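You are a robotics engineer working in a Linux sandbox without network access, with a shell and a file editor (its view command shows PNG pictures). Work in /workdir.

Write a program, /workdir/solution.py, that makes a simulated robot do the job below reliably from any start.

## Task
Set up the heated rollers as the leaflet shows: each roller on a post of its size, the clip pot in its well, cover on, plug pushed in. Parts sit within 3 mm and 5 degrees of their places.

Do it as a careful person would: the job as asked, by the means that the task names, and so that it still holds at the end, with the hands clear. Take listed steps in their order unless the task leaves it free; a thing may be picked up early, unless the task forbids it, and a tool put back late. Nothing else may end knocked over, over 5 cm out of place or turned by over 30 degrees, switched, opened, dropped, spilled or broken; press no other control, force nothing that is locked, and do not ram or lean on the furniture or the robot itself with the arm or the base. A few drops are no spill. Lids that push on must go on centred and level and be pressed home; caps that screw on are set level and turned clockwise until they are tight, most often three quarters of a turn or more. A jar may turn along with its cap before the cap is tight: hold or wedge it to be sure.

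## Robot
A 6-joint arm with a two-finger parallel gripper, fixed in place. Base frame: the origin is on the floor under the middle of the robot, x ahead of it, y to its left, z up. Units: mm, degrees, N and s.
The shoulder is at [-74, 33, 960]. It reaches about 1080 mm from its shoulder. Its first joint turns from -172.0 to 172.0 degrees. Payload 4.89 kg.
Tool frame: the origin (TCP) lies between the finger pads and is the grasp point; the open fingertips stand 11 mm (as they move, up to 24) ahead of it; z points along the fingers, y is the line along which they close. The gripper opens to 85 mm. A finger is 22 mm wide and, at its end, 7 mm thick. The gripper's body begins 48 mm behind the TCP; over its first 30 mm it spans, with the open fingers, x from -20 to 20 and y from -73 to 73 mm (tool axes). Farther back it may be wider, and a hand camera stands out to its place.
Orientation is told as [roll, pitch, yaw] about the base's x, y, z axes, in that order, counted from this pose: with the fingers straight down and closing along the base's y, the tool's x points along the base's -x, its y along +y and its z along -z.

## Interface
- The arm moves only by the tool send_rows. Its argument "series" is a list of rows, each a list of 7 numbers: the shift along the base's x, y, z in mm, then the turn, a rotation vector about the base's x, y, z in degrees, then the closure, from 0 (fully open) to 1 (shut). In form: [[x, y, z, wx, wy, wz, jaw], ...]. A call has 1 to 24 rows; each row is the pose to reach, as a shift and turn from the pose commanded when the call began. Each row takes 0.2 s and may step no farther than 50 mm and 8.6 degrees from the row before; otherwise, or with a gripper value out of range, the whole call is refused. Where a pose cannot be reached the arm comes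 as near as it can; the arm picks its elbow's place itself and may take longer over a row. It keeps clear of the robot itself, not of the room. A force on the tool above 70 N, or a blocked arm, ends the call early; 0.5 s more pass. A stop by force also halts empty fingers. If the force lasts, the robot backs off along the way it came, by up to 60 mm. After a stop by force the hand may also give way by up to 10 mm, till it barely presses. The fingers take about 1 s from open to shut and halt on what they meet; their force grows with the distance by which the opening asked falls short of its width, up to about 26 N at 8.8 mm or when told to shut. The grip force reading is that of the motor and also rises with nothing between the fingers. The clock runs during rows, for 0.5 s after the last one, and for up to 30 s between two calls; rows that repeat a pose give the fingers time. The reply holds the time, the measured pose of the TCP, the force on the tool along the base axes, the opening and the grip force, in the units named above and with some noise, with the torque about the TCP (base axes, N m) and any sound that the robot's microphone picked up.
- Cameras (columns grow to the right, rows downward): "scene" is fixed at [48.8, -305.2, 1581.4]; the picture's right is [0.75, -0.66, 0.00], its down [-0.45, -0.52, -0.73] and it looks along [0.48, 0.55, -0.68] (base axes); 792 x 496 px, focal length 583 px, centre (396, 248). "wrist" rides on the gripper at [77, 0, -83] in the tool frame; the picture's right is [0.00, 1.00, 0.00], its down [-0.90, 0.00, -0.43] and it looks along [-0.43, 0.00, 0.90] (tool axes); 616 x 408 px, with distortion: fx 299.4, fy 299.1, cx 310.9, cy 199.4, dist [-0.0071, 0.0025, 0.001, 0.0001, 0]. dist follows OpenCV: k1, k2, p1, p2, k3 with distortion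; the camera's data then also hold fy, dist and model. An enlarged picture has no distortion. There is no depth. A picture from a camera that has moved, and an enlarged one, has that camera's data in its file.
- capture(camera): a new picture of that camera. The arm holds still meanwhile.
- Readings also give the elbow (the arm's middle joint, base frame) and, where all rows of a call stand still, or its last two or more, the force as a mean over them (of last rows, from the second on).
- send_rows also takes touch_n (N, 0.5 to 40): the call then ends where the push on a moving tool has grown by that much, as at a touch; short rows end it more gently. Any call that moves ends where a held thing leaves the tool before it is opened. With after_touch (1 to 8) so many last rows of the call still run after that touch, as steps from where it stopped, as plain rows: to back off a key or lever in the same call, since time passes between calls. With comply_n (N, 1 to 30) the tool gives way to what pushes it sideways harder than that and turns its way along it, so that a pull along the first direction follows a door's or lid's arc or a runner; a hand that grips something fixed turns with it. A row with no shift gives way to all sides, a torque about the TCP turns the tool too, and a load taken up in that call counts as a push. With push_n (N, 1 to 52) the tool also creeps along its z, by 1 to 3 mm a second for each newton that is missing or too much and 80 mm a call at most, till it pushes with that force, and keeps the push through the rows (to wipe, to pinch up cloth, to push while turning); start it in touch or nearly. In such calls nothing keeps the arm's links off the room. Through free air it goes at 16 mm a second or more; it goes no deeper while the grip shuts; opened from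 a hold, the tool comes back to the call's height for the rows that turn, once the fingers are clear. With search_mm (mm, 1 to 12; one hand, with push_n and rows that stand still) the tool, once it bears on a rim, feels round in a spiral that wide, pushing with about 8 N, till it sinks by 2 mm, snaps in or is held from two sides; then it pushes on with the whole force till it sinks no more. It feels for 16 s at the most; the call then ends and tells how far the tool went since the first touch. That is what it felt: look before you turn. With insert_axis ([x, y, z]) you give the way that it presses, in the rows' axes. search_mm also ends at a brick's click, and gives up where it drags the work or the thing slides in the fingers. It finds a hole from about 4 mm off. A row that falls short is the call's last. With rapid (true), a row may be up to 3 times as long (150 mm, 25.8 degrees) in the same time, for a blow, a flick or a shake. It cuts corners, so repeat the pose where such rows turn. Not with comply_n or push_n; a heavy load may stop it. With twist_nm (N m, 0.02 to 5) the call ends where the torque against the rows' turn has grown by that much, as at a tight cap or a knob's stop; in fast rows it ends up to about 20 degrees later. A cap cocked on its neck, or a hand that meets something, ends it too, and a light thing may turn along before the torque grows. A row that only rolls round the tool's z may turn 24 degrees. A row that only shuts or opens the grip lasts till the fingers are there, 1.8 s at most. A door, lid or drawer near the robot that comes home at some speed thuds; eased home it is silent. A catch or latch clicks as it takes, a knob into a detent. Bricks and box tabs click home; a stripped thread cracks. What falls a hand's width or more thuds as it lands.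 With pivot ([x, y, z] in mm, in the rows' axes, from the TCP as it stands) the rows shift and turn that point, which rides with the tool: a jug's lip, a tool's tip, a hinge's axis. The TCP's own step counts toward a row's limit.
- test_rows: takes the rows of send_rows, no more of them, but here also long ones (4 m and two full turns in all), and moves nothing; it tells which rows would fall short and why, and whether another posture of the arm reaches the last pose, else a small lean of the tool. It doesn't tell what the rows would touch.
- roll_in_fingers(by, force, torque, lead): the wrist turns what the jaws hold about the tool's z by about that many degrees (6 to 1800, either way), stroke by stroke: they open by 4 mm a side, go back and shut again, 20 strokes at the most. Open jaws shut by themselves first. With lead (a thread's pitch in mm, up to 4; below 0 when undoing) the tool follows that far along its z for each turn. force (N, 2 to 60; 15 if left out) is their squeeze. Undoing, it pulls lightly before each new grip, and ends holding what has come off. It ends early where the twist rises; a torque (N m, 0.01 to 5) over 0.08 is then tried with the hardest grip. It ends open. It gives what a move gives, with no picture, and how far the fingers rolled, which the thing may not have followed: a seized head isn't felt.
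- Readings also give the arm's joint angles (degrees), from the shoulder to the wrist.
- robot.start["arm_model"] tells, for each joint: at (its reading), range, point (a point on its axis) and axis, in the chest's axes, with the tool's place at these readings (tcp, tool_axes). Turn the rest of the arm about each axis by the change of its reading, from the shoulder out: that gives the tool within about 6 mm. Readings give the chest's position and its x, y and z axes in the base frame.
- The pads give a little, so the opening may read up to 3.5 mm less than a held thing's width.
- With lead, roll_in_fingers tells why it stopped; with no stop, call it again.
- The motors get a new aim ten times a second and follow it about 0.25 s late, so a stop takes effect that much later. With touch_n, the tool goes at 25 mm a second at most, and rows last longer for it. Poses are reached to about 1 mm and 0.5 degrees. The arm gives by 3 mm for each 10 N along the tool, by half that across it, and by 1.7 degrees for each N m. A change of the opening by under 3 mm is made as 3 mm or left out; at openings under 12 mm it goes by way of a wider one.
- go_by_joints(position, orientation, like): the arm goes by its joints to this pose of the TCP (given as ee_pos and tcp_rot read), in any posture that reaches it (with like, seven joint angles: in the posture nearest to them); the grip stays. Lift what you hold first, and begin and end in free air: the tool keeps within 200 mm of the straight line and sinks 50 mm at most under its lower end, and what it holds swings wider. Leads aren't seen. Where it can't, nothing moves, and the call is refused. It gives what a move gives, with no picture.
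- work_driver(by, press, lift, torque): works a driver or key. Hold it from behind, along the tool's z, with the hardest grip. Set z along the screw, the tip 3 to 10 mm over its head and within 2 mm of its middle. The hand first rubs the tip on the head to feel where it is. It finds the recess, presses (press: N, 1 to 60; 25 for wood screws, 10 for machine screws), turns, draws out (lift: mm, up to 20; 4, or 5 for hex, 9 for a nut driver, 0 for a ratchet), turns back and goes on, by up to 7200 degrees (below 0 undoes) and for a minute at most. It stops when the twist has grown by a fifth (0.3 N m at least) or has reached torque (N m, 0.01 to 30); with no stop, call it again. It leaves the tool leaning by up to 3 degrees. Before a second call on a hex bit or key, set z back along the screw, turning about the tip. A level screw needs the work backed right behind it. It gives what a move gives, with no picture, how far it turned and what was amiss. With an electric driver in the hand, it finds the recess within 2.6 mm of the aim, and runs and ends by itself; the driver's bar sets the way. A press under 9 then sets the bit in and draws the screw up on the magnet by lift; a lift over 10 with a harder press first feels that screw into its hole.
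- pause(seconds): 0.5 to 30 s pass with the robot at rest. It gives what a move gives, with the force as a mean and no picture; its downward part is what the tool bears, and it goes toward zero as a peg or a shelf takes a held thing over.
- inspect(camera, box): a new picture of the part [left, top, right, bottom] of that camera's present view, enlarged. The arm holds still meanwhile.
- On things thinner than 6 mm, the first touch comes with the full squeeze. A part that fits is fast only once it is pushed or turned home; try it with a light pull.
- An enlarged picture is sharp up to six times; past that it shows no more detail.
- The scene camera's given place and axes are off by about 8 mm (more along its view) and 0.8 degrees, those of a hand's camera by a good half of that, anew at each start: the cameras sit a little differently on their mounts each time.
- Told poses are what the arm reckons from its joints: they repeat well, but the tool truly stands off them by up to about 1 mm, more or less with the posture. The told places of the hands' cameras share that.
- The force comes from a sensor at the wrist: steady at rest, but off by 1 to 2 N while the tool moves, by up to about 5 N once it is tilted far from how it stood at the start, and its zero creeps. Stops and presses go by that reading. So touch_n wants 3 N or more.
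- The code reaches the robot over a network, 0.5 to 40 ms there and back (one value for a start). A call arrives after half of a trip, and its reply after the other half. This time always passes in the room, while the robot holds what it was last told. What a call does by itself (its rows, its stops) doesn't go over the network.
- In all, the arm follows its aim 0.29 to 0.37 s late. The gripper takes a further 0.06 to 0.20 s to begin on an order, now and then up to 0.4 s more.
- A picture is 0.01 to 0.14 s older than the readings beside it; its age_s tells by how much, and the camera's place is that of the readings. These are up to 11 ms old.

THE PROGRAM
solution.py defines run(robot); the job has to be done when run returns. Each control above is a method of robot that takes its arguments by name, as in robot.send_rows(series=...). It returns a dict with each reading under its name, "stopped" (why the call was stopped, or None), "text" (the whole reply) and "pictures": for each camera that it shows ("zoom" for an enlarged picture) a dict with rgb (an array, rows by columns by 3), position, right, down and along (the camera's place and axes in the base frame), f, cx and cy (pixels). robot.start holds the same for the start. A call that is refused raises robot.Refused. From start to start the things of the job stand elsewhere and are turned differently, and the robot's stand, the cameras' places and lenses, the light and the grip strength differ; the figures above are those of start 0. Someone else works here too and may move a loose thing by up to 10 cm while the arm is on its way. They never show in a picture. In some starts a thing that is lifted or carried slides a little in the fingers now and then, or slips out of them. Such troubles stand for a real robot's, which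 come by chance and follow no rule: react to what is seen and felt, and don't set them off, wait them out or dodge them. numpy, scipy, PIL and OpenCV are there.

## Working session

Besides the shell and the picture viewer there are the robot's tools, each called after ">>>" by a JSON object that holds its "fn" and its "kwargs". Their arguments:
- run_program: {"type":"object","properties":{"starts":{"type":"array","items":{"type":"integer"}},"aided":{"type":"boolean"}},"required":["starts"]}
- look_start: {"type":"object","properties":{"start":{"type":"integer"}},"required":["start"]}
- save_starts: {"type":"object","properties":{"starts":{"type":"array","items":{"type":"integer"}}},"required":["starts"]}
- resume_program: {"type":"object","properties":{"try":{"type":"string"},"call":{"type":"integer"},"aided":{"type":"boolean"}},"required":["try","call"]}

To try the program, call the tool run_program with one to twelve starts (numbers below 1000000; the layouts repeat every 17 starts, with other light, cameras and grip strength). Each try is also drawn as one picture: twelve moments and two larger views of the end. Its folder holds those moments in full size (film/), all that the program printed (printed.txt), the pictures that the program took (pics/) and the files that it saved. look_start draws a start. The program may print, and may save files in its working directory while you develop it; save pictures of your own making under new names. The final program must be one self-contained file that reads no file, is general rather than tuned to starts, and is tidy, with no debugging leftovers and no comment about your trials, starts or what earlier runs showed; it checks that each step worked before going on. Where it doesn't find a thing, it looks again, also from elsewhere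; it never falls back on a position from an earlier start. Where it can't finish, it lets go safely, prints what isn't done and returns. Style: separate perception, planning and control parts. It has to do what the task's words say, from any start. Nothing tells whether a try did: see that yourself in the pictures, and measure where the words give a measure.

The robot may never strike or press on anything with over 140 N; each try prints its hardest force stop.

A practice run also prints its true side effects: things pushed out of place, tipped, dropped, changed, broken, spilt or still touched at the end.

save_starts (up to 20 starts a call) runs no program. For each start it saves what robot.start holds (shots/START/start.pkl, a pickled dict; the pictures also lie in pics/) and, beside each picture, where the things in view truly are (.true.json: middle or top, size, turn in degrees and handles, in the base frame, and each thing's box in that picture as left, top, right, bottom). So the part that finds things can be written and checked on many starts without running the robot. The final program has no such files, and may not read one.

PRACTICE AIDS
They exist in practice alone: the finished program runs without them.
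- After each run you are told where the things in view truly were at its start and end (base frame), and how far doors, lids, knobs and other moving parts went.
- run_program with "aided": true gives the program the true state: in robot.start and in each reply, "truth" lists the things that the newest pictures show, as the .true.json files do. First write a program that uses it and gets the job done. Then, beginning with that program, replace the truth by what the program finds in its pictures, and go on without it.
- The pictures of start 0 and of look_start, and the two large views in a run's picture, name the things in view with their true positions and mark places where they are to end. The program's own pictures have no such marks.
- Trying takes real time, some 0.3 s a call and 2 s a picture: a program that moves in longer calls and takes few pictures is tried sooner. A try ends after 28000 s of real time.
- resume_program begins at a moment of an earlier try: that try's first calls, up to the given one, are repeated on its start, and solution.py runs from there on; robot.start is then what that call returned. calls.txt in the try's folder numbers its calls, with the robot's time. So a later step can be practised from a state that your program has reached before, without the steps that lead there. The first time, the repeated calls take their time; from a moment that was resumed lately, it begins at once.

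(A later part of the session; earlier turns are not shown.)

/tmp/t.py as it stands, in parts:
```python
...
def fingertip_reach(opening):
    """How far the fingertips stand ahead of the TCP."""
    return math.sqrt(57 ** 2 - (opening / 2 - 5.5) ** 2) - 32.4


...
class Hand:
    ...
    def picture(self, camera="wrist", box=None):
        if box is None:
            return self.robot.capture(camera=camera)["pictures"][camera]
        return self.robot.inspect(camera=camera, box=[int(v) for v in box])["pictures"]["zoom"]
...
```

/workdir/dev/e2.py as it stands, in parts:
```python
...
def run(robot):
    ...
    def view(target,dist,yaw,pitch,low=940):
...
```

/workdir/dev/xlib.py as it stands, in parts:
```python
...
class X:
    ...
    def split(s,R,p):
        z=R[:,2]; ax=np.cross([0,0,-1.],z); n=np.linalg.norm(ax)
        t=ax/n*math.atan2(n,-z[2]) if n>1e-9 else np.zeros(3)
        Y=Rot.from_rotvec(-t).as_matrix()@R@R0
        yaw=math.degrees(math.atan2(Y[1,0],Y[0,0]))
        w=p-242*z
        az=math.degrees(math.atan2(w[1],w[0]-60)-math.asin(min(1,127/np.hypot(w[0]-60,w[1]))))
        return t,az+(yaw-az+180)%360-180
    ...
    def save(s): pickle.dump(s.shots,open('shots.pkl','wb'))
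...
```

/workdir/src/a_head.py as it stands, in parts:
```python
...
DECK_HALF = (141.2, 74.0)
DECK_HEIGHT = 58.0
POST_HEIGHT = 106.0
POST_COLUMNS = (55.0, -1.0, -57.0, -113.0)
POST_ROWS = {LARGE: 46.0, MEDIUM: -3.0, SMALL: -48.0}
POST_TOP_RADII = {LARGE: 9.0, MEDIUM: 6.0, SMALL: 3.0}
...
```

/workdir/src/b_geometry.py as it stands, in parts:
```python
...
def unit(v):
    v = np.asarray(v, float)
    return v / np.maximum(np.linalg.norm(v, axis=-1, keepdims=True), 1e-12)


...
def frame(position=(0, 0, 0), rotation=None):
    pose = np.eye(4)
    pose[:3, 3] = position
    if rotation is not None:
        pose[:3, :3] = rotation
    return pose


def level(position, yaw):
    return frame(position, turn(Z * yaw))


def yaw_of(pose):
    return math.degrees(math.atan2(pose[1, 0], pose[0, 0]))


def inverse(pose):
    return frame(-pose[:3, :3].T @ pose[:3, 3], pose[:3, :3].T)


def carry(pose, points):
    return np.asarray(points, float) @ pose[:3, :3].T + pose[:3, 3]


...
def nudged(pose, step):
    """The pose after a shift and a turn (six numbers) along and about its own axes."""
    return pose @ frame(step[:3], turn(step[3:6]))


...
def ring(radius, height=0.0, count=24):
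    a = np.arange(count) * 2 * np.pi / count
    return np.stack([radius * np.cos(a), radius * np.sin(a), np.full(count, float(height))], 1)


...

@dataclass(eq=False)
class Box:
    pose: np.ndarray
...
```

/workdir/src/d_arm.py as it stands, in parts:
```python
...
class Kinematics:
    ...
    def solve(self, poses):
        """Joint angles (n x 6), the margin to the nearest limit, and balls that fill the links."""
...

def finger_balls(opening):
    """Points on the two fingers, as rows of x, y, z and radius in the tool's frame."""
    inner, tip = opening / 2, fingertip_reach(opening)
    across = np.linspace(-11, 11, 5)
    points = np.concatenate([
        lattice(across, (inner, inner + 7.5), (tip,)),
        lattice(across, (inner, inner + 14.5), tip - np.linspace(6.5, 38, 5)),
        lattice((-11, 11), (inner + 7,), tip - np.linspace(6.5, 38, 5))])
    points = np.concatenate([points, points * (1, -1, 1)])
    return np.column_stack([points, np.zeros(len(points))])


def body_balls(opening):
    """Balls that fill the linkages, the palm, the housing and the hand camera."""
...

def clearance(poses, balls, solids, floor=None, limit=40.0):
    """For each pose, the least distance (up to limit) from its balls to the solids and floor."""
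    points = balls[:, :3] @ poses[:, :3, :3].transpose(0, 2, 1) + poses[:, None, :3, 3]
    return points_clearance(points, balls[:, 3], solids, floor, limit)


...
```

View /workdir/pics/a.png

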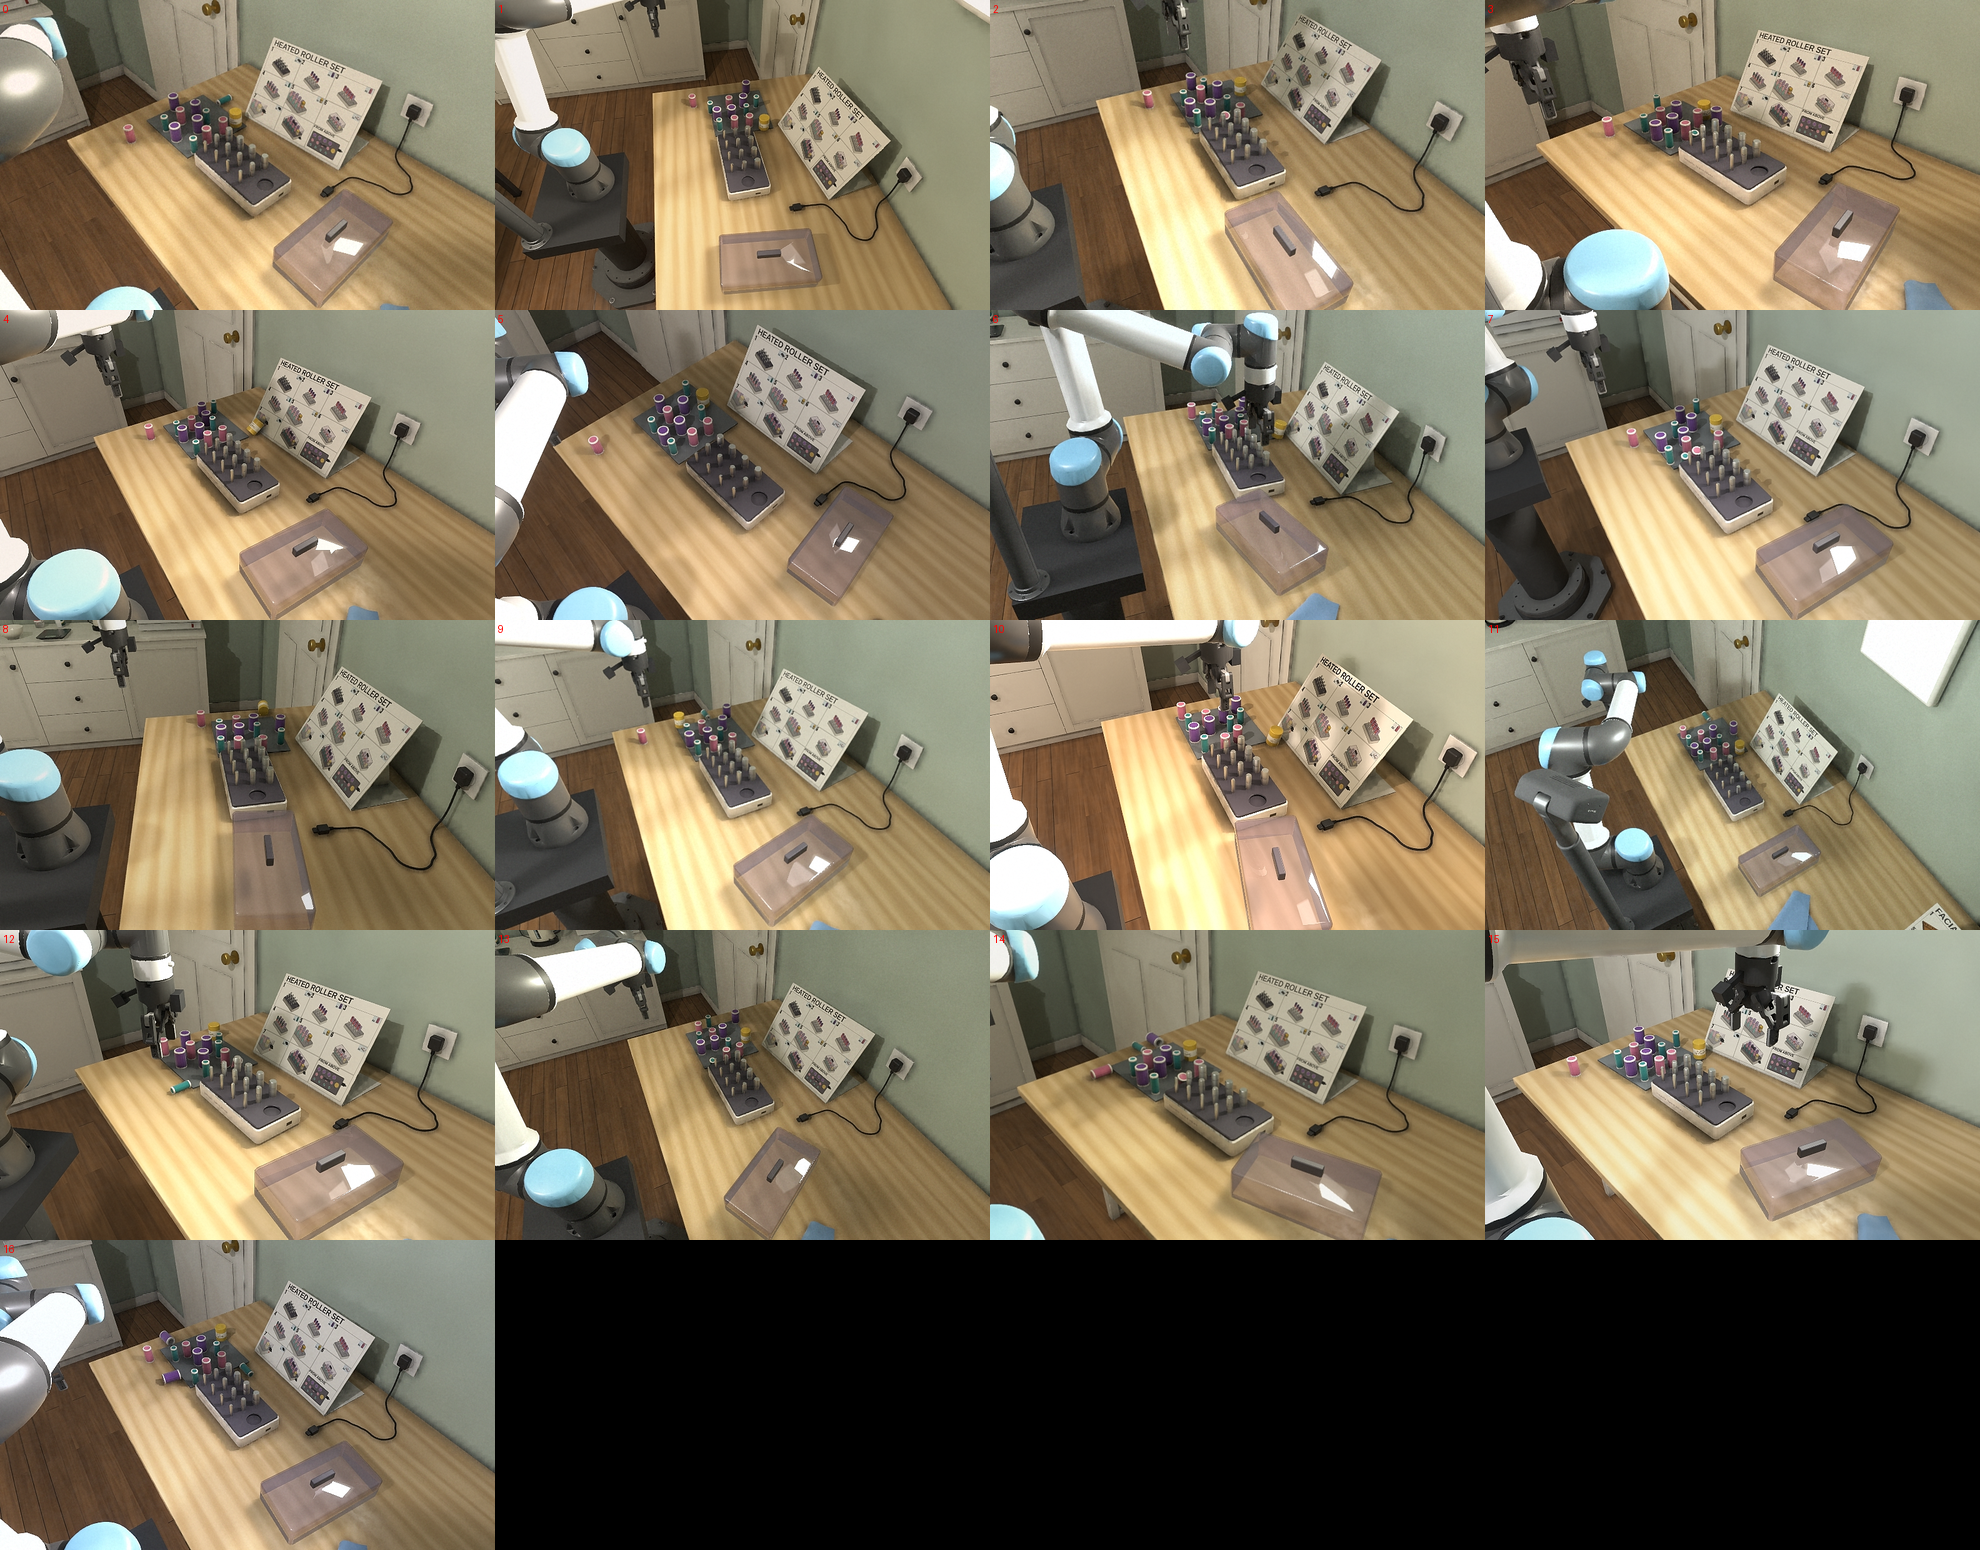

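```bash
cd /workdir && python3 - <<'E'
import pickle
for r in ('005','006','007'):
    S=pickle.load(open(f'runs/{r}_start0/shots.pkl','rb'))
    print(r,[(i,s['tag']) for i,s in enumerate(S)])
print(S[0].keys())
E
```

```text
005 [(0, 'grip'), (1, 'gripw'), (2, 'grip'), (3, 'gripw'), (4, 'grip'), (5, 'gripw'), (6, 'grip'), (7, 'gripw'), (8, 'grip'), (9, 'gripw'), (10, 'gripside'), (11, 'gripside'), (12, 'gripside'), (13, 'inlet'), (14, 'inletz'), (15, 'inletz'), (16, 'plug'), (17, 'plug'), (18, 'plug'), (19, 'plug'), (20, 'plug'), (21, 'cover'), (22, 'coverz'), (23, 'cover'), (24, 'coverz'), (25, 'cover'), (26, 'coverz'), (27, 'cover'), (28, 'coverz'), (29, 'cover'), (30, 'coverz'), (31, 'rollers'), (32, 'rollersz'), (33, 'rollers'), (34, 'rollersz'), (35, 'rollers'), (36, 'rollersz'), (37, 'rollers'), (38, 'rollersz'), (39, 'lying'), (40, 'pot'), (41, 'medium')]
006 [(0, 'pre'), (1, 'held'), (2, 'placed'), (3, 'pre'), (4, 'held'), (5, 'placed'), (6, 'pre'), (7, 'held'), (8, 'placed'), (9, 'pre'), (10, 'held'), (11, 'placed'), (12, 'pre'), (13, 'held'), (14, 'placed'), (15, 'pre'), (16, 'held'), (17, 'placed'), (18, 'held'), (19, 'held'), (20, 'held'), (21, 'placed'), (22, 'held'), (23, 'held'), (24, 'sc')]
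007 [(0, 'pre'), (1, 'pre'), (2, 'pre'), (3, 'pre'), (4, 'held'), (5, 'placed'), (6, 'pre'), (7, 'held'), (8, 'held'), (9, 'held'), (10, 'held'), (11, 'placed'), (12, 'pre'), (13, 'held'), (14, 'held'), (15, 'held'), (16, 'placed'), (17, 'placed')]
dict_keys(['position', 'right', 'down', 'along', 'f', 'cx', 'cy', 'age_s', 'rgb', 'tag', 'cam', 'box', 'p', 'R', 'width', 'truth', 'joints'])
```

```bash
cd /workdir && python3 - <<'E'
import pickle
from PIL import Image
L=[('005',39),('005',40),('005',41),('006',0),('006',1),('006',7),('006',16),('006',18),('006',21),('007',4),('007',5),('007',8)]
W=Image.new('RGB',(616*3,411*4))
for k,(r,i) in enumerate(L):
    S=pickle.load(open(f'runs/{r}_start0/shots.pkl','rb'))
    W.paste(Image.fromarray(S[i]['rgb']),((k%3)*616,(k//3)*411))
W.save('pics/a.png')
E
```

```text
(no output)
```

View /workdir/pics/a.png

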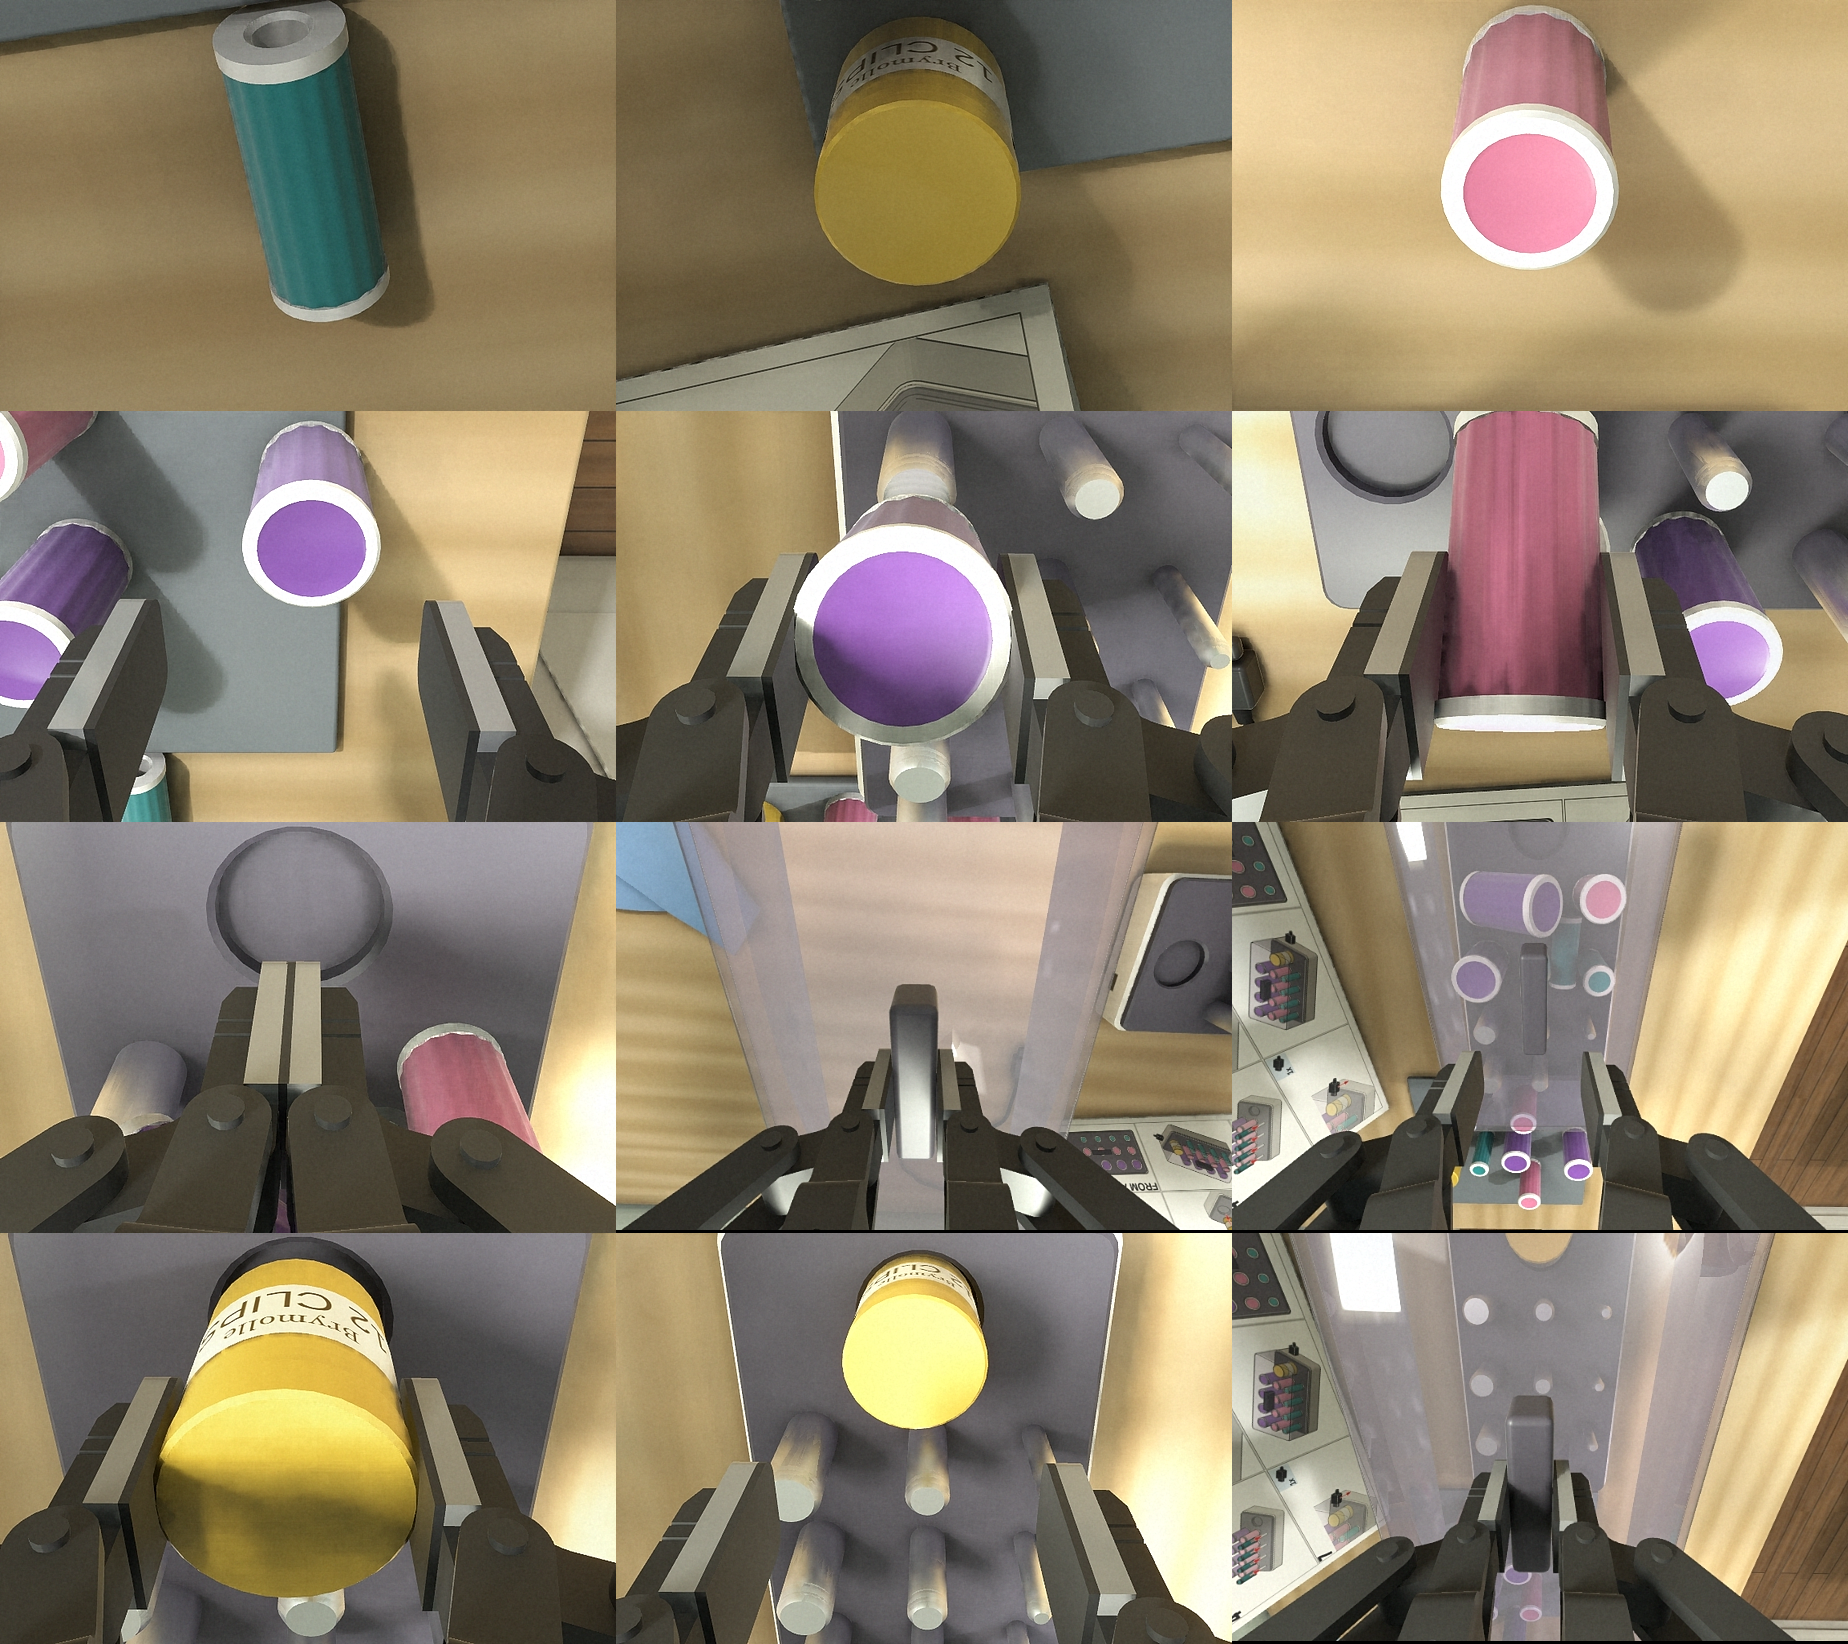

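```bash
cd /workdir && python3 - <<'E'
import re
s=open('src/d_arm.py').read()
i=s.index('def finger_balls'); j=s.index('def clearance')
shape=s[i:j]
open('src/d_arm.py','w').write(s[:i]+s[j:])
g=open('src/b_geometry.py').read()
k=g.index('@dataclass(eq=False)\nclass Box')
open('src/b_geometry.py','w').write(g[:k]+shape+g[k:])
E
cat > src/c1_view.py <<'E'


# ======================================================================================
# Perception
# ======================================================================================

class Mount:
    """How a camera truly sits: a shift and a turn from where it is said to be."""

    def __init__(self):
        self.error = np.zeros(6)


class View:
    """One picture and the camera that took it."""

    def __init__(self, picture, mount, tool=None, opening=None):
        axes = np.stack([picture["right"], picture["down"], picture["along"]], 1)
        self.told = frame(picture["position"], Rotation.from_matrix(axes).as_matrix())
        self.mount, self.tool, self.opening = mount, tool, opening
        self.focal = np.array([picture["f"], picture.get("fy", picture["f"])], float)
        self.centre = np.array([picture["cx"], picture["cy"]], float) - 0.5
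        self.distortion = np.array(picture.get("dist", np.zeros(5)), float)
        self.image = cv2.GaussianBlur(picture["rgb"].astype(np.float32), (0, 0), 0.7)
        self.size = np.array(self.image.shape[1::-1])
        self._cached = (None, None)

    @property
    def pose(self):
        key = self.mount.error.tobytes()
        if key != self._cached[0]:
            self._cached = (key, nudged(self.told, self.mount.error))
        return self._cached[1]

    @property
    def eye(self):
        return self.pose[:3, 3]

    def project(self, points):
        local = (np.asarray(points) - self.eye) @ self.pose[:3, :3]
        depth = np.maximum(local[..., 2], 1e-3)
        x, y = np.clip(local[..., 0] / depth, -3, 3), np.clip(local[..., 1] / depth, -3, 3)
        k1, k2, p1, p2, k3 = self.distortion
        r = np.minimum(x * x + y * y, 2.5)
        gain = 1 + r * (k1 + r * (k2 + r * k3))
        return np.stack([x * gain + 2 * p1 * x * y + p2 * (r + 2 * x * x),
                         y * gain + 2 * p2 * x * y + p1 * (r + 2 * y * y)],
                        -1) * self.focal + self.centre

    def on_level(self, pixels, height):
        """Where the rays through these pixels meet the level plane at this height."""
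        flat = (np.asarray(pixels, float) - self.centre) / self.focal
        flat = cv2.undistortPoints(flat.reshape(-1, 1, 2), np.eye(3), self.distortion)[:, 0]
        rays = np.column_stack([flat, np.ones(len(flat))]) @ self.pose[:3, :3].T
        return self.eye + rays * ((height - self.eye[2]) / np.minimum(rays[:, 2:], -1e-3))

    def scale(self, point):
        """Pixels to the millimetre at this point."""
        return self.focal[0] / max((point - self.eye) @ self.pose[:3, 2], 1.0)

    @staticmethod
    def sample(layer, pixels):
        flat = np.ascontiguousarray(pixels, np.float32).reshape(-1, 2)
        rows = -(-len(flat) // 1024)
        padded = np.resize(flat, (rows, 1024, 2))
        values = cv2.remap(layer, padded, None, cv2.INTER_LINEAR)
        return values.reshape(rows * 1024, -1)[:len(flat)].reshape(
            pixels.shape[:-1] + layer.shape[2:])

    @cached_property
    def clear(self):
        """1 where the picture shows the room, 0 on the hand's own fingers and at the border."""
        mask = np.ones(self.image.shape[:2], np.uint8)
        if self.tool is not None:
            fingers = carry(self.tool, finger_balls(self.opening)[:, :3])
            for finger in np.split(self.project(fingers), 2):
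                cv2.fillConvexPoly(mask, cv2.convexHull(finger.astype(np.int32)), 0)
            for *place, radius in body_balls(self.opening):
                if place[2] > -85:
                    point = carry(self.tool, place)
                    cv2.circle(mask, tuple(self.project(point).astype(int).tolist()),
                               int(1.4 * radius * self.scale(point)), 0, -1)
        margin = 2 * round(self.focal[0] / 150) + 1
        mask = cv2.erode(mask, np.ones((margin, margin)))
        mask[[0, -1]] = mask[:, [0, -1]] = 0
        return mask.astype(np.float32)

    def sees(self, points):
        return self.sample(self.clear, self.project(points)) > 0.99


@dataclass(eq=False)
class Outline:
    """Points on a thing's edges in its own frame: the way the edge runs, the way out across
    it, and the mix of red, green and blue that rises on the way out."""
    points: np.ndarray
    along: np.ndarray
    outward: np.ndarray
    rise: np.ndarray

    @staticmethod
    def of(points, along, outward, rise):
        return Outline(*(np.array(np.broadcast_to(a, np.shape(points)), float)
                         for a in (points, along, outward, rise)))

    @staticmethod
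    def line(start, end, outward, rise, count):
        return Outline.of(np.linspace(start, end, count), unit(np.subtract(end, start)),
                          outward, rise)

    @staticmethod
    def circle(centre, radius, rise, count=24):
        spokes = ring(1.0, 0.0, count)
        return Outline.of(centre + radius * spokes, np.cross(Z, spokes), spokes, rise)

    @staticmethod
    def rectangle(centre, half, corner, rise, spacing):
        sides = []
        for out, along in ((X, Y), (-X, Y), (Y, X), (-Y, X)):
            middle = centre + out * (np.abs(out[:2]) @ half)
            reach = along[:2] @ half - corner
            sides.append(Outline.line(middle - reach * along, middle + reach * along, out, rise,
                                      max(3, round(2 * reach / spacing))))
        return Outline.join(sides)

    @staticmethod
    def join(outlines):
        return Outline(*(np.concatenate(arrays) for arrays in zip(*(
            (o.points, o.along, o.outward, o.rise) for o in outlines))))

    def only(self, keep):
        return Outline(self.points[keep], self.along[keep], self.outward[keep], self.rise[keep])

    def moved(self, pose):
        return Outline(carry(pose, self.points), self.along @ pose[:3, :3].T,
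                       self.outward @ pose[:3, :3].T, self.rise)


BRIGHTER = np.ones(3) / 3


@dataclass(eq=False)
class Edges:
    """Where the points of an outline were found in one view."""
    view: View
    points: np.ndarray
    pixels: np.ndarray
    normals: np.ndarray
    weight: float
    sought: int

    def errors(self, pose):
        """In pixels of the plain picture, however much this one is enlarged."""
        apart = self.view.project(carry(pose, self.points)) - self.pixels
        return (apart * self.normals).sum(1) * self.weight


def find_edges(view, outline, pose, reach, least=4.0):
    """Looks across each point of the outline, so many plain pixels each way, for its edge."""
    placed = outline.moved(pose)
    pixels = view.project(placed.points)
    along = unit(view.project(placed.points + 0.1 * placed.along) - pixels)
    normals = np.stack([along[:, 1], -along[:, 0]], 1)
    out = view.project(placed.points + 0.1 * placed.outward) - pixels
    normals *= np.where((normals * out).sum(1) < 0, -1, 1)[:, None]
    zoom = max(1.0, view.focal[0] / 450)
    offsets = np.arange(-math.ceil(2 * reach * zoom) - 2, math.ceil(2 * reach * zoom) + 3) / 2
    probes = pixels[:, None] + normals[:, None] * offsets[:, None]
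    profile = (view.sample(view.image, probes) * placed.rise[:, None]).sum(2)
    slope = profile[:, 2:] - profile[:, :-2]
    slope *= view.sample(view.clear, probes)[:, 1:-1] > 0.99
    before, here, after = slope[:, :-2], slope[:, 1:-1], slope[:, 2:]
    nearness = 1 - 0.5 * (offsets[2:-2] / offsets[-2]) ** 2
    peaks = np.where((here >= before) & (here >= after), here * nearness, 0)
    rows, best = np.arange(len(pixels)), peaks.argmax(1)
    before, here, after = before[rows, best], here[rows, best], after[rows, best]
    fraction = 0.25 * (before - after) / np.minimum(before - 2 * here + after, -1e-6)
    found = pixels + normals * (offsets[best + 2] + np.clip(fraction, -0.5, 0.5))[:, None]
    visible = view.sample(view.clear, pixels) > 0.99
    good = visible & (peaks[rows, best] > least / zoom)
    return Edges(view, outline.points[good], found[good], normals[good], 1 / zoom,
                 int(visible.sum()))


def solve_robustly(errors, count, spread):
    """The step that makes the errors least; errors far beyond the spread count for little."""
    step = np.zeros(count)
    for _ in range(4):
        now = errors(step)
        slopes = np.stack([errors(step + 1e-3 * axis) - now for axis in np.eye(count)], 1) / 1e-3
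        change = np.zeros(count)
        for _ in range(5):
            weighted = slopes.T / (1 + ((now + slopes @ change) / spread) ** 2)
            weighted[:, -count:] = slopes.T[:, -count:]
            change = -np.linalg.solve(weighted @ slopes, weighted @ now)
        step += change
        if np.abs(change).max() < 0.02:
            break
    return step


def fit_outline(views, outline_of, pose, leeway, reaches):
    """Moves the pose until the outline lies on the edges in the views.

    The leeway tells how far the pose may be off, along and about its own axes (0: not at all).
    Gives the pose and the share of the outline that was found on edges.
    """
    leeway = np.asarray(leeway, float)
    free = np.flatnonzero(leeway)
    spread_out = np.eye(6)[free]
    start, step = pose, np.zeros(len(free))
    for reach in reaches:
        edges = [find_edges(view, outline_of(view, pose), pose, reach) for view in views]

        def errors(change):
            moved = nudged(start, (step + change) @ spread_out)
            return np.concatenate([*(e.errors(moved) for e in edges),
                                   (step + change) / leeway[free]])

        step = step + solve_robustly(errors, len(free), max(0.3, reach / 5))
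        pose = nudged(start, step @ spread_out)
    hits = sum((np.abs(e.errors(pose)) < 0.8).sum() for e in edges)
    return pose, hits / max(sum(e.sought for e in edges), 12)


class Plan:
    """A level square of the room, drawn from above."""

    def __init__(self, centre, half, step):
        self.step = step
        self.xs = centre[0] + np.arange(-half, half + step / 2, step)
        self.ys = centre[1] + np.arange(-half, half + step / 2, step)

    def draw(self, view, layer, height):
        """The layer of a view as it falls on the plane at this height, and where it is seen."""
        pixels = view.project(np.stack(np.broadcast_arrays(self.xs, self.ys[:, None], height), -1))
        return view.sample(layer, pixels), view.sample(view.clear, pixels) > 0.99

    def slopes(self, view, layer, height, full):
        """The layer's slope along x and y, scaled so that a rise by `full` counts about 1."""
        drawn, seen = self.draw(view, layer, height)
        drawn = cv2.GaussianBlur(drawn, (0, 0), 0.8)
        slope = np.stack(np.gradient(drawn)[::-1], -1) * 3 / full
        slope /= np.sqrt(1 + (slope ** 2).sum(-1, keepdims=True))
        return slope * cv2.erode(seen.astype(np.uint8), np.ones((5, 5)))[..., None]

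    def gather(self, layer, offsets, weights):
        """For each place, the weighted mean of the layer's values at these offsets from it."""
        cells = np.round(offsets[:, :2] / self.step).astype(int)
        pad = np.abs(cells).max()
        padded = np.pad(layer, ((pad, pad), (pad, pad), (0, 0))).astype(np.float32)
        planes = [np.ascontiguousarray(plane) for plane in padded.transpose(2, 0, 1)]
        total = np.zeros(layer.shape[:2], np.float32)
        rows, columns = total.shape
        for (x, y), weight in zip(cells + pad, weights):
            for plane, share in zip(planes, weight):
                total += np.float32(share) * plane[y:y + rows, x:x + columns]
        return total / len(offsets)

    def along_outline(self, slopes, outline):
        return self.gather(slopes, outline.points, outline.outward[:, :2])

    def best(self, score_at, yaws, height, count=1, apart=60.0):
        """The best few level poses, each with its score, that lie apart from one another."""
        best = np.full((len(self.ys), len(self.xs)), -np.inf)
        best_yaw = np.zeros(best.shape)
        for yaw in yaws:
            score = score_at(level((0, 0, 0), yaw))
            best_yaw[score > best] = yaw
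            best = np.maximum(best, score)
        found = []
        for _ in range(count):
            row, column = np.unravel_index(best.argmax(), best.shape)
            x, y = self.xs[column], self.ys[row]
            found.append((level((x, y, height), best_yaw[row, column]), float(best[row, column])))
            best[np.hypot(self.xs - x, self.ys[:, None] - y) < apart] = -np.inf
        return found


def lightness(view):
    return np.log(view.image.mean(2) + 12)
E
cat > src/c2_heater.py <<'E'


def post_tops():
    return [(np.array([x, y, POST_HEIGHT]), POST_TOP_RADII[kind])
            for kind, y in POST_ROWS.items() for x in POST_COLUMNS]


def deck_outline(spacing=8.0):
    return Outline.rectangle(Z * DECK_EDGE_HEIGHT, DECK_HALF, 12, BRIGHTER, spacing)


def heater_outline(view=None, pose=None):
    return Outline.join([deck_outline()] + [Outline.circle(centre, radius, -BRIGHTER, 12)
                                            for centre, radius in post_tops()])


def search_heater(view, centre, half, yaws, step, count=1):
    """Likely poses of the heater: a dark deck with bright posts on it."""
    plan, light = Plan(centre, half, step), lightness(view)
    edge = plan.slopes(view, light, centre[2] + DECK_EDGE_HEIGHT, 0.4)
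    tops = plan.draw(view, light, centre[2] + POST_HEIGHT - 4)[0]
    tops = cv2.GaussianBlur(tops, (0, 0), 3 / step) - cv2.GaussianBlur(tops, (0, 0), 14 / step)
    tops = np.tanh(tops / 0.2)[..., None]
    deck = deck_outline(20.0)
    posts = np.array([place for place, _ in post_tops()])

    def score_at(pose):
        return (0.65 * plan.along_outline(edge, deck.moved(pose))
                + 0.35 * plan.gather(tops, carry(pose, posts), np.ones((len(posts), 1))))

    return plan.best(score_at, yaws, centre[2], count)


def calibrate(views, guesses):
    """Finds the heater's pose and the hand camera's mount together, from several sides.

    The guesses are the heater's poses as each view alone shows it.
    """
    mount, outline = views[0].mount, heater_outline()
    leeway = np.array([50, 50, 50, 20, 6, 6, 6, 1, 1, 1])
    start, step = guesses[0], np.concatenate([np.zeros(4), mount.error])

    def apply(values):
        mount.error = values[4:]
        return nudged(start, (*values[:3], 0, 0, values[3]))

    def errors(change):
        pose = apply(step + change)
        return np.concatenate([*(e.errors(pose) for e in edges), (step + change) / leeway])

    for reach in (2.0, 3.0, 2.0, 1.5):
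        edges = [find_edges(view, outline, guess, reach) for view, guess in zip(views, guesses)]
        for spread in (5.0, 1.0, 0.3):
            step = step + solve_robustly(errors, len(step), spread)
        guesses = [apply(step)] * len(views)
    hits = sum((np.abs(e.errors(guesses[0])) < 0.8).sum() for e in edges)
    return guesses[0], hits / max(sum(e.sought for e in edges), 1)
E
sed -i 's/^DECK_HEIGHT = 58.0/DECK_HEIGHT = 58.0\nDECK_EDGE_HEIGHT = 56.0/' src/a_head.py
cat > dev/build.sh <<'E'
cd /workdir; cat src/*.py > dev/sol.py
E
cat > dev/common.py <<'E'
import os,glob,pickle,time,subprocess
subprocess.run(['bash','/workdir/dev/build.sh'])
from sol import *
np.set_printoptions(precision=2,suppress=True,linewidth=170)
DS=sorted(glob.glob('/workdir/runs/00[89]_start*/data.pkl'),key=lambda p:int(p.split('start')[1].split('/')[0])%17)
def num(p): return int(p.split('start')[1].split('/')[0])
def load(p): return pickle.load(open(p,'rb'))
def mk(s,mount):
    if s['cam']=='scene': return View(s,Mount())
    if 'tool' in s: return View(s,mount,s['tool'],s['opening'])
    return View(s,mount,frame(s['p'],s['R']),s['width'])
def u8(v): return np.ascontiguousarray(np.clip(v.image,0,255).astype(np.uint8))
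def dots(im,px,c=(255,0,0),r=8):
    for u in np.reshape(px,(-1,2)):
        if np.abs(u).max()<5000: cv2.circle(im,tuple(np.int32(u*16).tolist()),r,c,-1,cv2.LINE_AA,4)
    return im
def sheet(ims,cols,out='/workdir/pics/a.png',sc=1):
    h=max(i.shape[0] for i in ims); w=max(i.shape[1] for i in ims); W=np.zeros((h*-(-len(ims)//cols),w*cols,3),np.uint8)
    for k,i in enumerate(ims): W[k//cols*h:k//cols*h+i.shape[0],k%cols*w:k%cols*w+i.shape[1]]=i if i.ndim==3 else i[...,None]
    if sc!=1: W=cv2.resize(W,None,fx=sc,fy=sc,interpolation=cv2.INTER_AREA if sc<1 else cv2.INTER_CUBIC)
    cv2.imwrite(out,W[...,::-1])
def trueH(i):
    import json
    T=json.load(open(f'/workdir/shots/{i}/pics/000_scene.true.json'))['things']; pl=[t for t in T if 'plug' in t['name']][0]
    return level([*pl['centre'][:2],740],pl['yaw']-180)@frame([-220,-149.3,0])
E
cat > dev/t_scene.py <<'E'
from common import *
for i in range(17):
    s=pickle.load(open(f'../shots/{i}/start.pkl','rb')); v=View(s['pictures']['scene'],Mount()); H=trueH(i); t=time.time()
    f=search_heater(v,(300,0,740),900,range(0,360,4),6.0,3)
    print(i,round(time.time()-t,1),[(np.round((inverse(H)@p)[:2,3]).tolist(),round(yaw_of(inverse(H)@p)),round(sc,2)) for p,sc in f])
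E
cd dev && python3 t_scene.py
```

```text
0 0.3 [([10.0, -3.0], -2, 0.73), ([-50.0, -3.0], 178, 0.61), ([-110.0, -3.0], -178, 0.54)]
1 0.3 [([4.0, -5.0], 2, 0.66), ([-56.0, -11.0], -178, 0.5), ([-116.0, -11.0], -178, 0.48)]
2 0.3 [([-6.0, -13.0], 2, 0.65), ([-72.0, -13.0], -178, 0.53), ([54.0, -13.0], -2, 0.48)]
3 0.3 [([10.0, -9.0], -2, 0.68), ([-50.0, -9.0], 178, 0.53), ([70.0, -15.0], -2, 0.53)]
4 0.3 [([10.0, -20.0], -2, 0.69), ([-110.0, -20.0], -178, 0.54), ([-50.0, -20.0], 178, 0.53)]
5 0.3 [([-14.0, 15.0], -2, 0.72), ([-74.0, 15.0], -178, 0.54), ([46.0, 15.0], -2, 0.47)]
6 0.3 [([-2.0, 3.0], 2, 0.68), ([-62.0, -3.0], -178, 0.51), ([-230.0, 111.0], 174, 0.49)]
7 0.3 [([2.0, 7.0], 2, 0.72), ([62.0, 7.0], 2, 0.55), ([-58.0, 1.0], -178, 0.5)]
8 0.3 [([-0.0, -9.0], -2, 0.51), ([-168.0, -489.0], 90, 0.43), ([-66.0, -15.0], -178, 0.38)]
9 0.3 [([-2.0, 13.0], -2, 0.69), ([-62.0, 13.0], -178, 0.54), ([58.0, 13.0], -2, 0.51)]
10 0.3 [([22.0, -8.0], -178, 0.63), ([82.0, -2.0], 2, 0.49), ([-482.0, -8.0], 90, 0.46)]
11 0.3 [([24.0, -3.0], 2, 0.71), ([-36.0, -9.0], -178, 0.49), ([84.0, -3.0], 2, 0.48)]
12 0.3 [([17.0, 3.0], 1, 0.68), ([-51.0, 3.0], -179, 0.58), ([76.0, -6.0], -3, 0.46)]
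13 0.3 [([8.0, 7.0], 2, 0.67), ([68.0, 7.0], 2, 0.48), ([-52.0, 7.0], -178, 0.48)]
14 0.3 [([-10.0, -13.0], -2, 0.66), ([-70.0, -13.0], -178, 0.52), ([50.0, -13.0], 2, 0.51)]
15 0.3 [([-6.0, -16.0], -2, 0.71), ([-72.0, -16.0], -178, 0.59), ([54.0, -22.0], -2, 0.48)]
16 0.3 [([0.0, 9.0], 2, 0.65), ([-60.0, 3.0], -178, 0.51), ([60.0, 9.0], 2, 0.49)]
```

```bash
cd /workdir/dev && cat > t_cal.py <<'E'
from common import *
out={}
for p in DS:
    D=load(p); H=D['H']; m=Mount(); t=time.time()
    vs=[mk(s,m) for s in D['shots'] if s['tag'] in('h0','h1','h2')]
    gs=[];sc=[]
    for v in vs:
        f=search_heater(v,H[:3,3]+[30,-20,0],260,range(0,360,3),4.0,2)
        g,q=fit_outline([v],heater_outline,f[0][0],(10,10,10,0,0,5),(5,3,2)); gs.append(g); sc.append((round(f[0][1],2),round(f[1][1],2),round(q,2)))
    P,q=calibrate(vs,gs); e=inverse(H)@P; m3=m.error.copy()
    ex=[mk(s,m) for s in D['shots'] if s['tag'] in('s0','s1','s2','c0')]
    P2,q2=calibrate(vs+ex,[P]*7); e2=inverse(H)@P2
    print(num(p),num(p)%17,round(time.time()-t,1),sc,'\n   ',e[:3,3],round(yaw_of(e),2),round(q,2),m3,'\n   ',e2[:3,3],round(yaw_of(e2),2),round(q2,2),m.error)
    out[p]=(P2,m.error.copy())
pickle.dump(out,open('cal.pkl','wb'))
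E
python3 t_cal.py
```

```text
34 0 0.6 [(0.63, 0.56, np.float64(0.74)), (0.62, 0.5, np.float64(0.78)), (0.64, 0.46, np.float64(0.8))] 
    [-0.01  0.46  1.38] -0.17 0.82 [ 0.54 -0.81  4.39 -0.45 -0.04  0.48] 
    [0.07 0.5  1.07] 0.03 0.74 [ 0.03 -1.43  5.31 -0.54  0.05  0.31]
35 1 0.6 [(0.65, 0.5, np.float64(0.75)), (0.66, 0.51, np.float64(0.76)), (0.7, 0.49, np.float64(0.87))] 
    [ 0.53  0.03 -1.43] -0.23 0.8 [-0.17 -3.12 -3.45  0.22 -0.33  0.38] 
    [ 0.59  0.06 -1.77] -0.0 0.74 [-0.83 -3.59 -2.63  0.16 -0.23  0.17]
36 2 0.6 [(0.6, 0.45, np.float64(0.74)), (0.58, 0.45, np.float64(0.84)), (0.7, 0.47, np.float64(0.89))] 
    [-0.13 -0.77  0.18] -0.23 0.83 [ 2.5  -2.65 -7.79 -0.22 -0.38  0.37] 
    [-0.05 -0.75 -0.05] 0.02 0.76 [ 2.06 -3.14 -7.04 -0.3  -0.31  0.13]
37 3 0.6 [(0.62, 0.53, np.float64(0.73)), (0.59, 0.44, np.float64(0.78)), (0.59, 0.45, np.float64(0.87))] 
    [0.04 0.45 3.99] -0.06 0.78 [ 2.02  0.83  4.01 -0.16 -0.31  0.23] 
    [0.35 0.48 1.85] 0.0 0.73 [ 1.38  0.19  6.26 -0.13 -0.22  0.22]
21 4 0.6 [(0.66, 0.48, np.float64(0.8)), (0.63, 0.48, np.float64(0.83)), (0.72, 0.51, np.float64(0.88))] 
    [-0.25  0.18 -0.24] 0.04 0.83 [-1.09  4.25 -1.09 -0.07 -0.26  0.29] 
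    [-0.26  0.17 -0.14] 0.02 0.77 [-1.25  4.24 -1.02 -0.08 -0.24  0.33]
39 5 0.6 [(0.66, 0.46, np.float64(0.76)), (0.66, 0.5, np.float64(0.79)), (0.74, 0.49, np.float64(0.88))] 
    [ 1.11  0.58 -2.42] -0.27 0.82 [ 2.62 -4.08 -3.11  0.3  -0.3  -0.03] 
    [ 0.95  0.63 -1.45] -0.02 0.76 [ 2.33 -4.32 -3.42  0.19 -0.24 -0.27]
40 6 0.6 [(0.64, 0.58, np.float64(0.68)), (0.65, 0.56, np.float64(0.78)), (0.67, 0.5, np.float64(0.84))] 
    [ 0.48 -0.42  1.11] -0.46 0.8 [ 0.68  2.67  3.17  0.5  -0.01  0.42] 
    [ 0.62 -0.49  0.43] -0.0 0.75 [-0.76  1.89  3.64  0.4   0.22  0.01]
41 7 0.6 [(0.61, 0.43, np.float64(0.67)), (0.59, 0.43, np.float64(0.7)), (0.71, 0.5, np.float64(0.83))] 
    [1.05 0.89 0.11] -0.15 0.76 [-2.76  1.28 -4.48 -0.46 -0.12 -0.1 ] 
    [ 1.05  0.84 -0.04] -0.03 0.74 [-3.18  0.75 -4.29 -0.54 -0.05 -0.22]
42 8 0.6 [(0.56, 0.52, np.float64(0.69)), (0.56, 0.43, np.float64(0.73)), (0.62, 0.48, np.float64(0.78))] 
    [-0.02 -0.75 -0.32] -0.28 0.75 [-2.49  0.15 -4.44  0.2  -0.09  0.54] 
    [ 0.02 -0.61 -0.12] 0.0 0.68 [-2.92 -1.17 -3.17 -0.06 -0.02  0.29]
43 9 0.6 [(0.6, 0.53, np.float64(0.66)), (0.62, 0.46, np.float64(0.78)), (0.71, 0.47, np.float64(0.88))] 
    [-0.24  0.28 -0.72] -0.25 0.81 [-1.25  0.55 -3.44  0.25 -0.42  0.31] 
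    [-0.18  0.32 -0.9 ] 0.05 0.74 [-1.85  0.07 -2.64  0.17 -0.32  0.06]
44 10 0.6 [(0.6, 0.54, np.float64(0.8)), (0.68, 0.48, np.float64(0.82)), (0.59, 0.48, np.float64(0.86))] 
    [0.31 0.03 1.61] -0.53 0.83 [ 0.98 -1.6   8.61  0.21 -0.09  0.36] 
    [ 0.57 -0.05  0.16] -0.02 0.76 [-1.22 -2.25  9.53  0.18  0.26 -0.07]
45 11 0.6 [(0.63, 0.51, np.float64(0.74)), (0.59, 0.43, np.float64(0.7)), (0.7, 0.48, np.float64(0.82))] 
    [-0.54 -1.14 -2.71] 0.3 0.75 [ 1.81 -5.63 -5.34  0.01 -0.05 -0.07] 
    [-0.21 -1.25 -3.82] 0.05 0.7 [ 2.1  -7.63 -2.72 -0.27 -0.15  0.22]
29 12 0.6 [(0.65, 0.54, np.float64(0.69)), (0.67, 0.43, np.float64(0.79)), (0.68, 0.47, np.float64(0.87))] 
    [-0.73  0.67  0.57] 0.17 0.78 [-2.91 -0.68  2.66  0.01 -0.05  0.56] 
    [-0.81  0.68  1.05] 0.05 0.71 [-2.66 -0.44  2.05  0.02 -0.07  0.65]
31 14 0.6 [(0.61, 0.57, np.float64(0.72)), (0.63, 0.5, np.float64(0.79)), (0.61, 0.5, np.float64(0.89))] 
    [0.35 0.39 2.31] -0.28 0.8 [-1.27 -6.56  2.38 -0.32 -0.04  0.29] 
    [0.61 0.44 0.81] -0.08 0.74 [-2.36 -7.15  4.47 -0.32  0.13  0.14]
50 16 0.6 [(0.65, 0.5, np.float64(0.74)), (0.67, 0.48, np.float64(0.84)), (0.71, 0.5, np.float64(0.8))] 
    [0.03 0.32 0.53] -0.81 0.82 [0.92 1.55 0.62 0.   0.07 0.91] 
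    [ 0.18  0.37 -0.21] -0.01 0.75 [-0.91  0.66  2.03 -0.11  0.36  0.17]
```

```bash
cd /workdir/dev && cat > t_fin.py <<'E'
from common import *
C=pickle.load(open('cal.pkl','rb')); ims=[]
def pads(p,op):
    x,yi,yo,zt,zb=p; o=[]
    for s in (1,-1):
        a,b=s*(op/2+yi),s*(op/2+yo); tip=fingertip_reach(op)
        o+=[Outline.line((x,a,tip+zt-3),(x,a,tip+zb+3),-s*Y,-BRIGHTER,12),Outline.line((x,b,tip+zt-8),(x,b,tip+zb+3),s*Y,-BRIGHTER,12),
            Outline.line((x,a+2*s,tip+zb),(x,b-2*s,tip+zb),-Z,-BRIGHTER,5)]
    return Outline.join(o)
for p in DS[:6]:
    D=load(p); m=Mount(); m.error=C[p][1]; s=D['shots'][0]; v=mk(s,m); print(v.opening)
    im=cv2.resize(u8(v),None,fx=2,fy=2,interpolation=cv2.INTER_CUBIC)
    px=v.project(carry(v.tool,pads((11,0,7,0,-37.5),v.opening).points))
    dots(im,px*2+.5,r=20); ims.append(im[440:,200:1050])
    im[cv2.Canny(cv2.resize((v.clear*255).astype(np.uint8),None,fx=2,fy=2),50,100)>0]=(0,255,0)
sheet(ims,2)
E
python3 t_fin.py
```

```text
85.0
85.0
85.0
85.0
85.0
85.0
```

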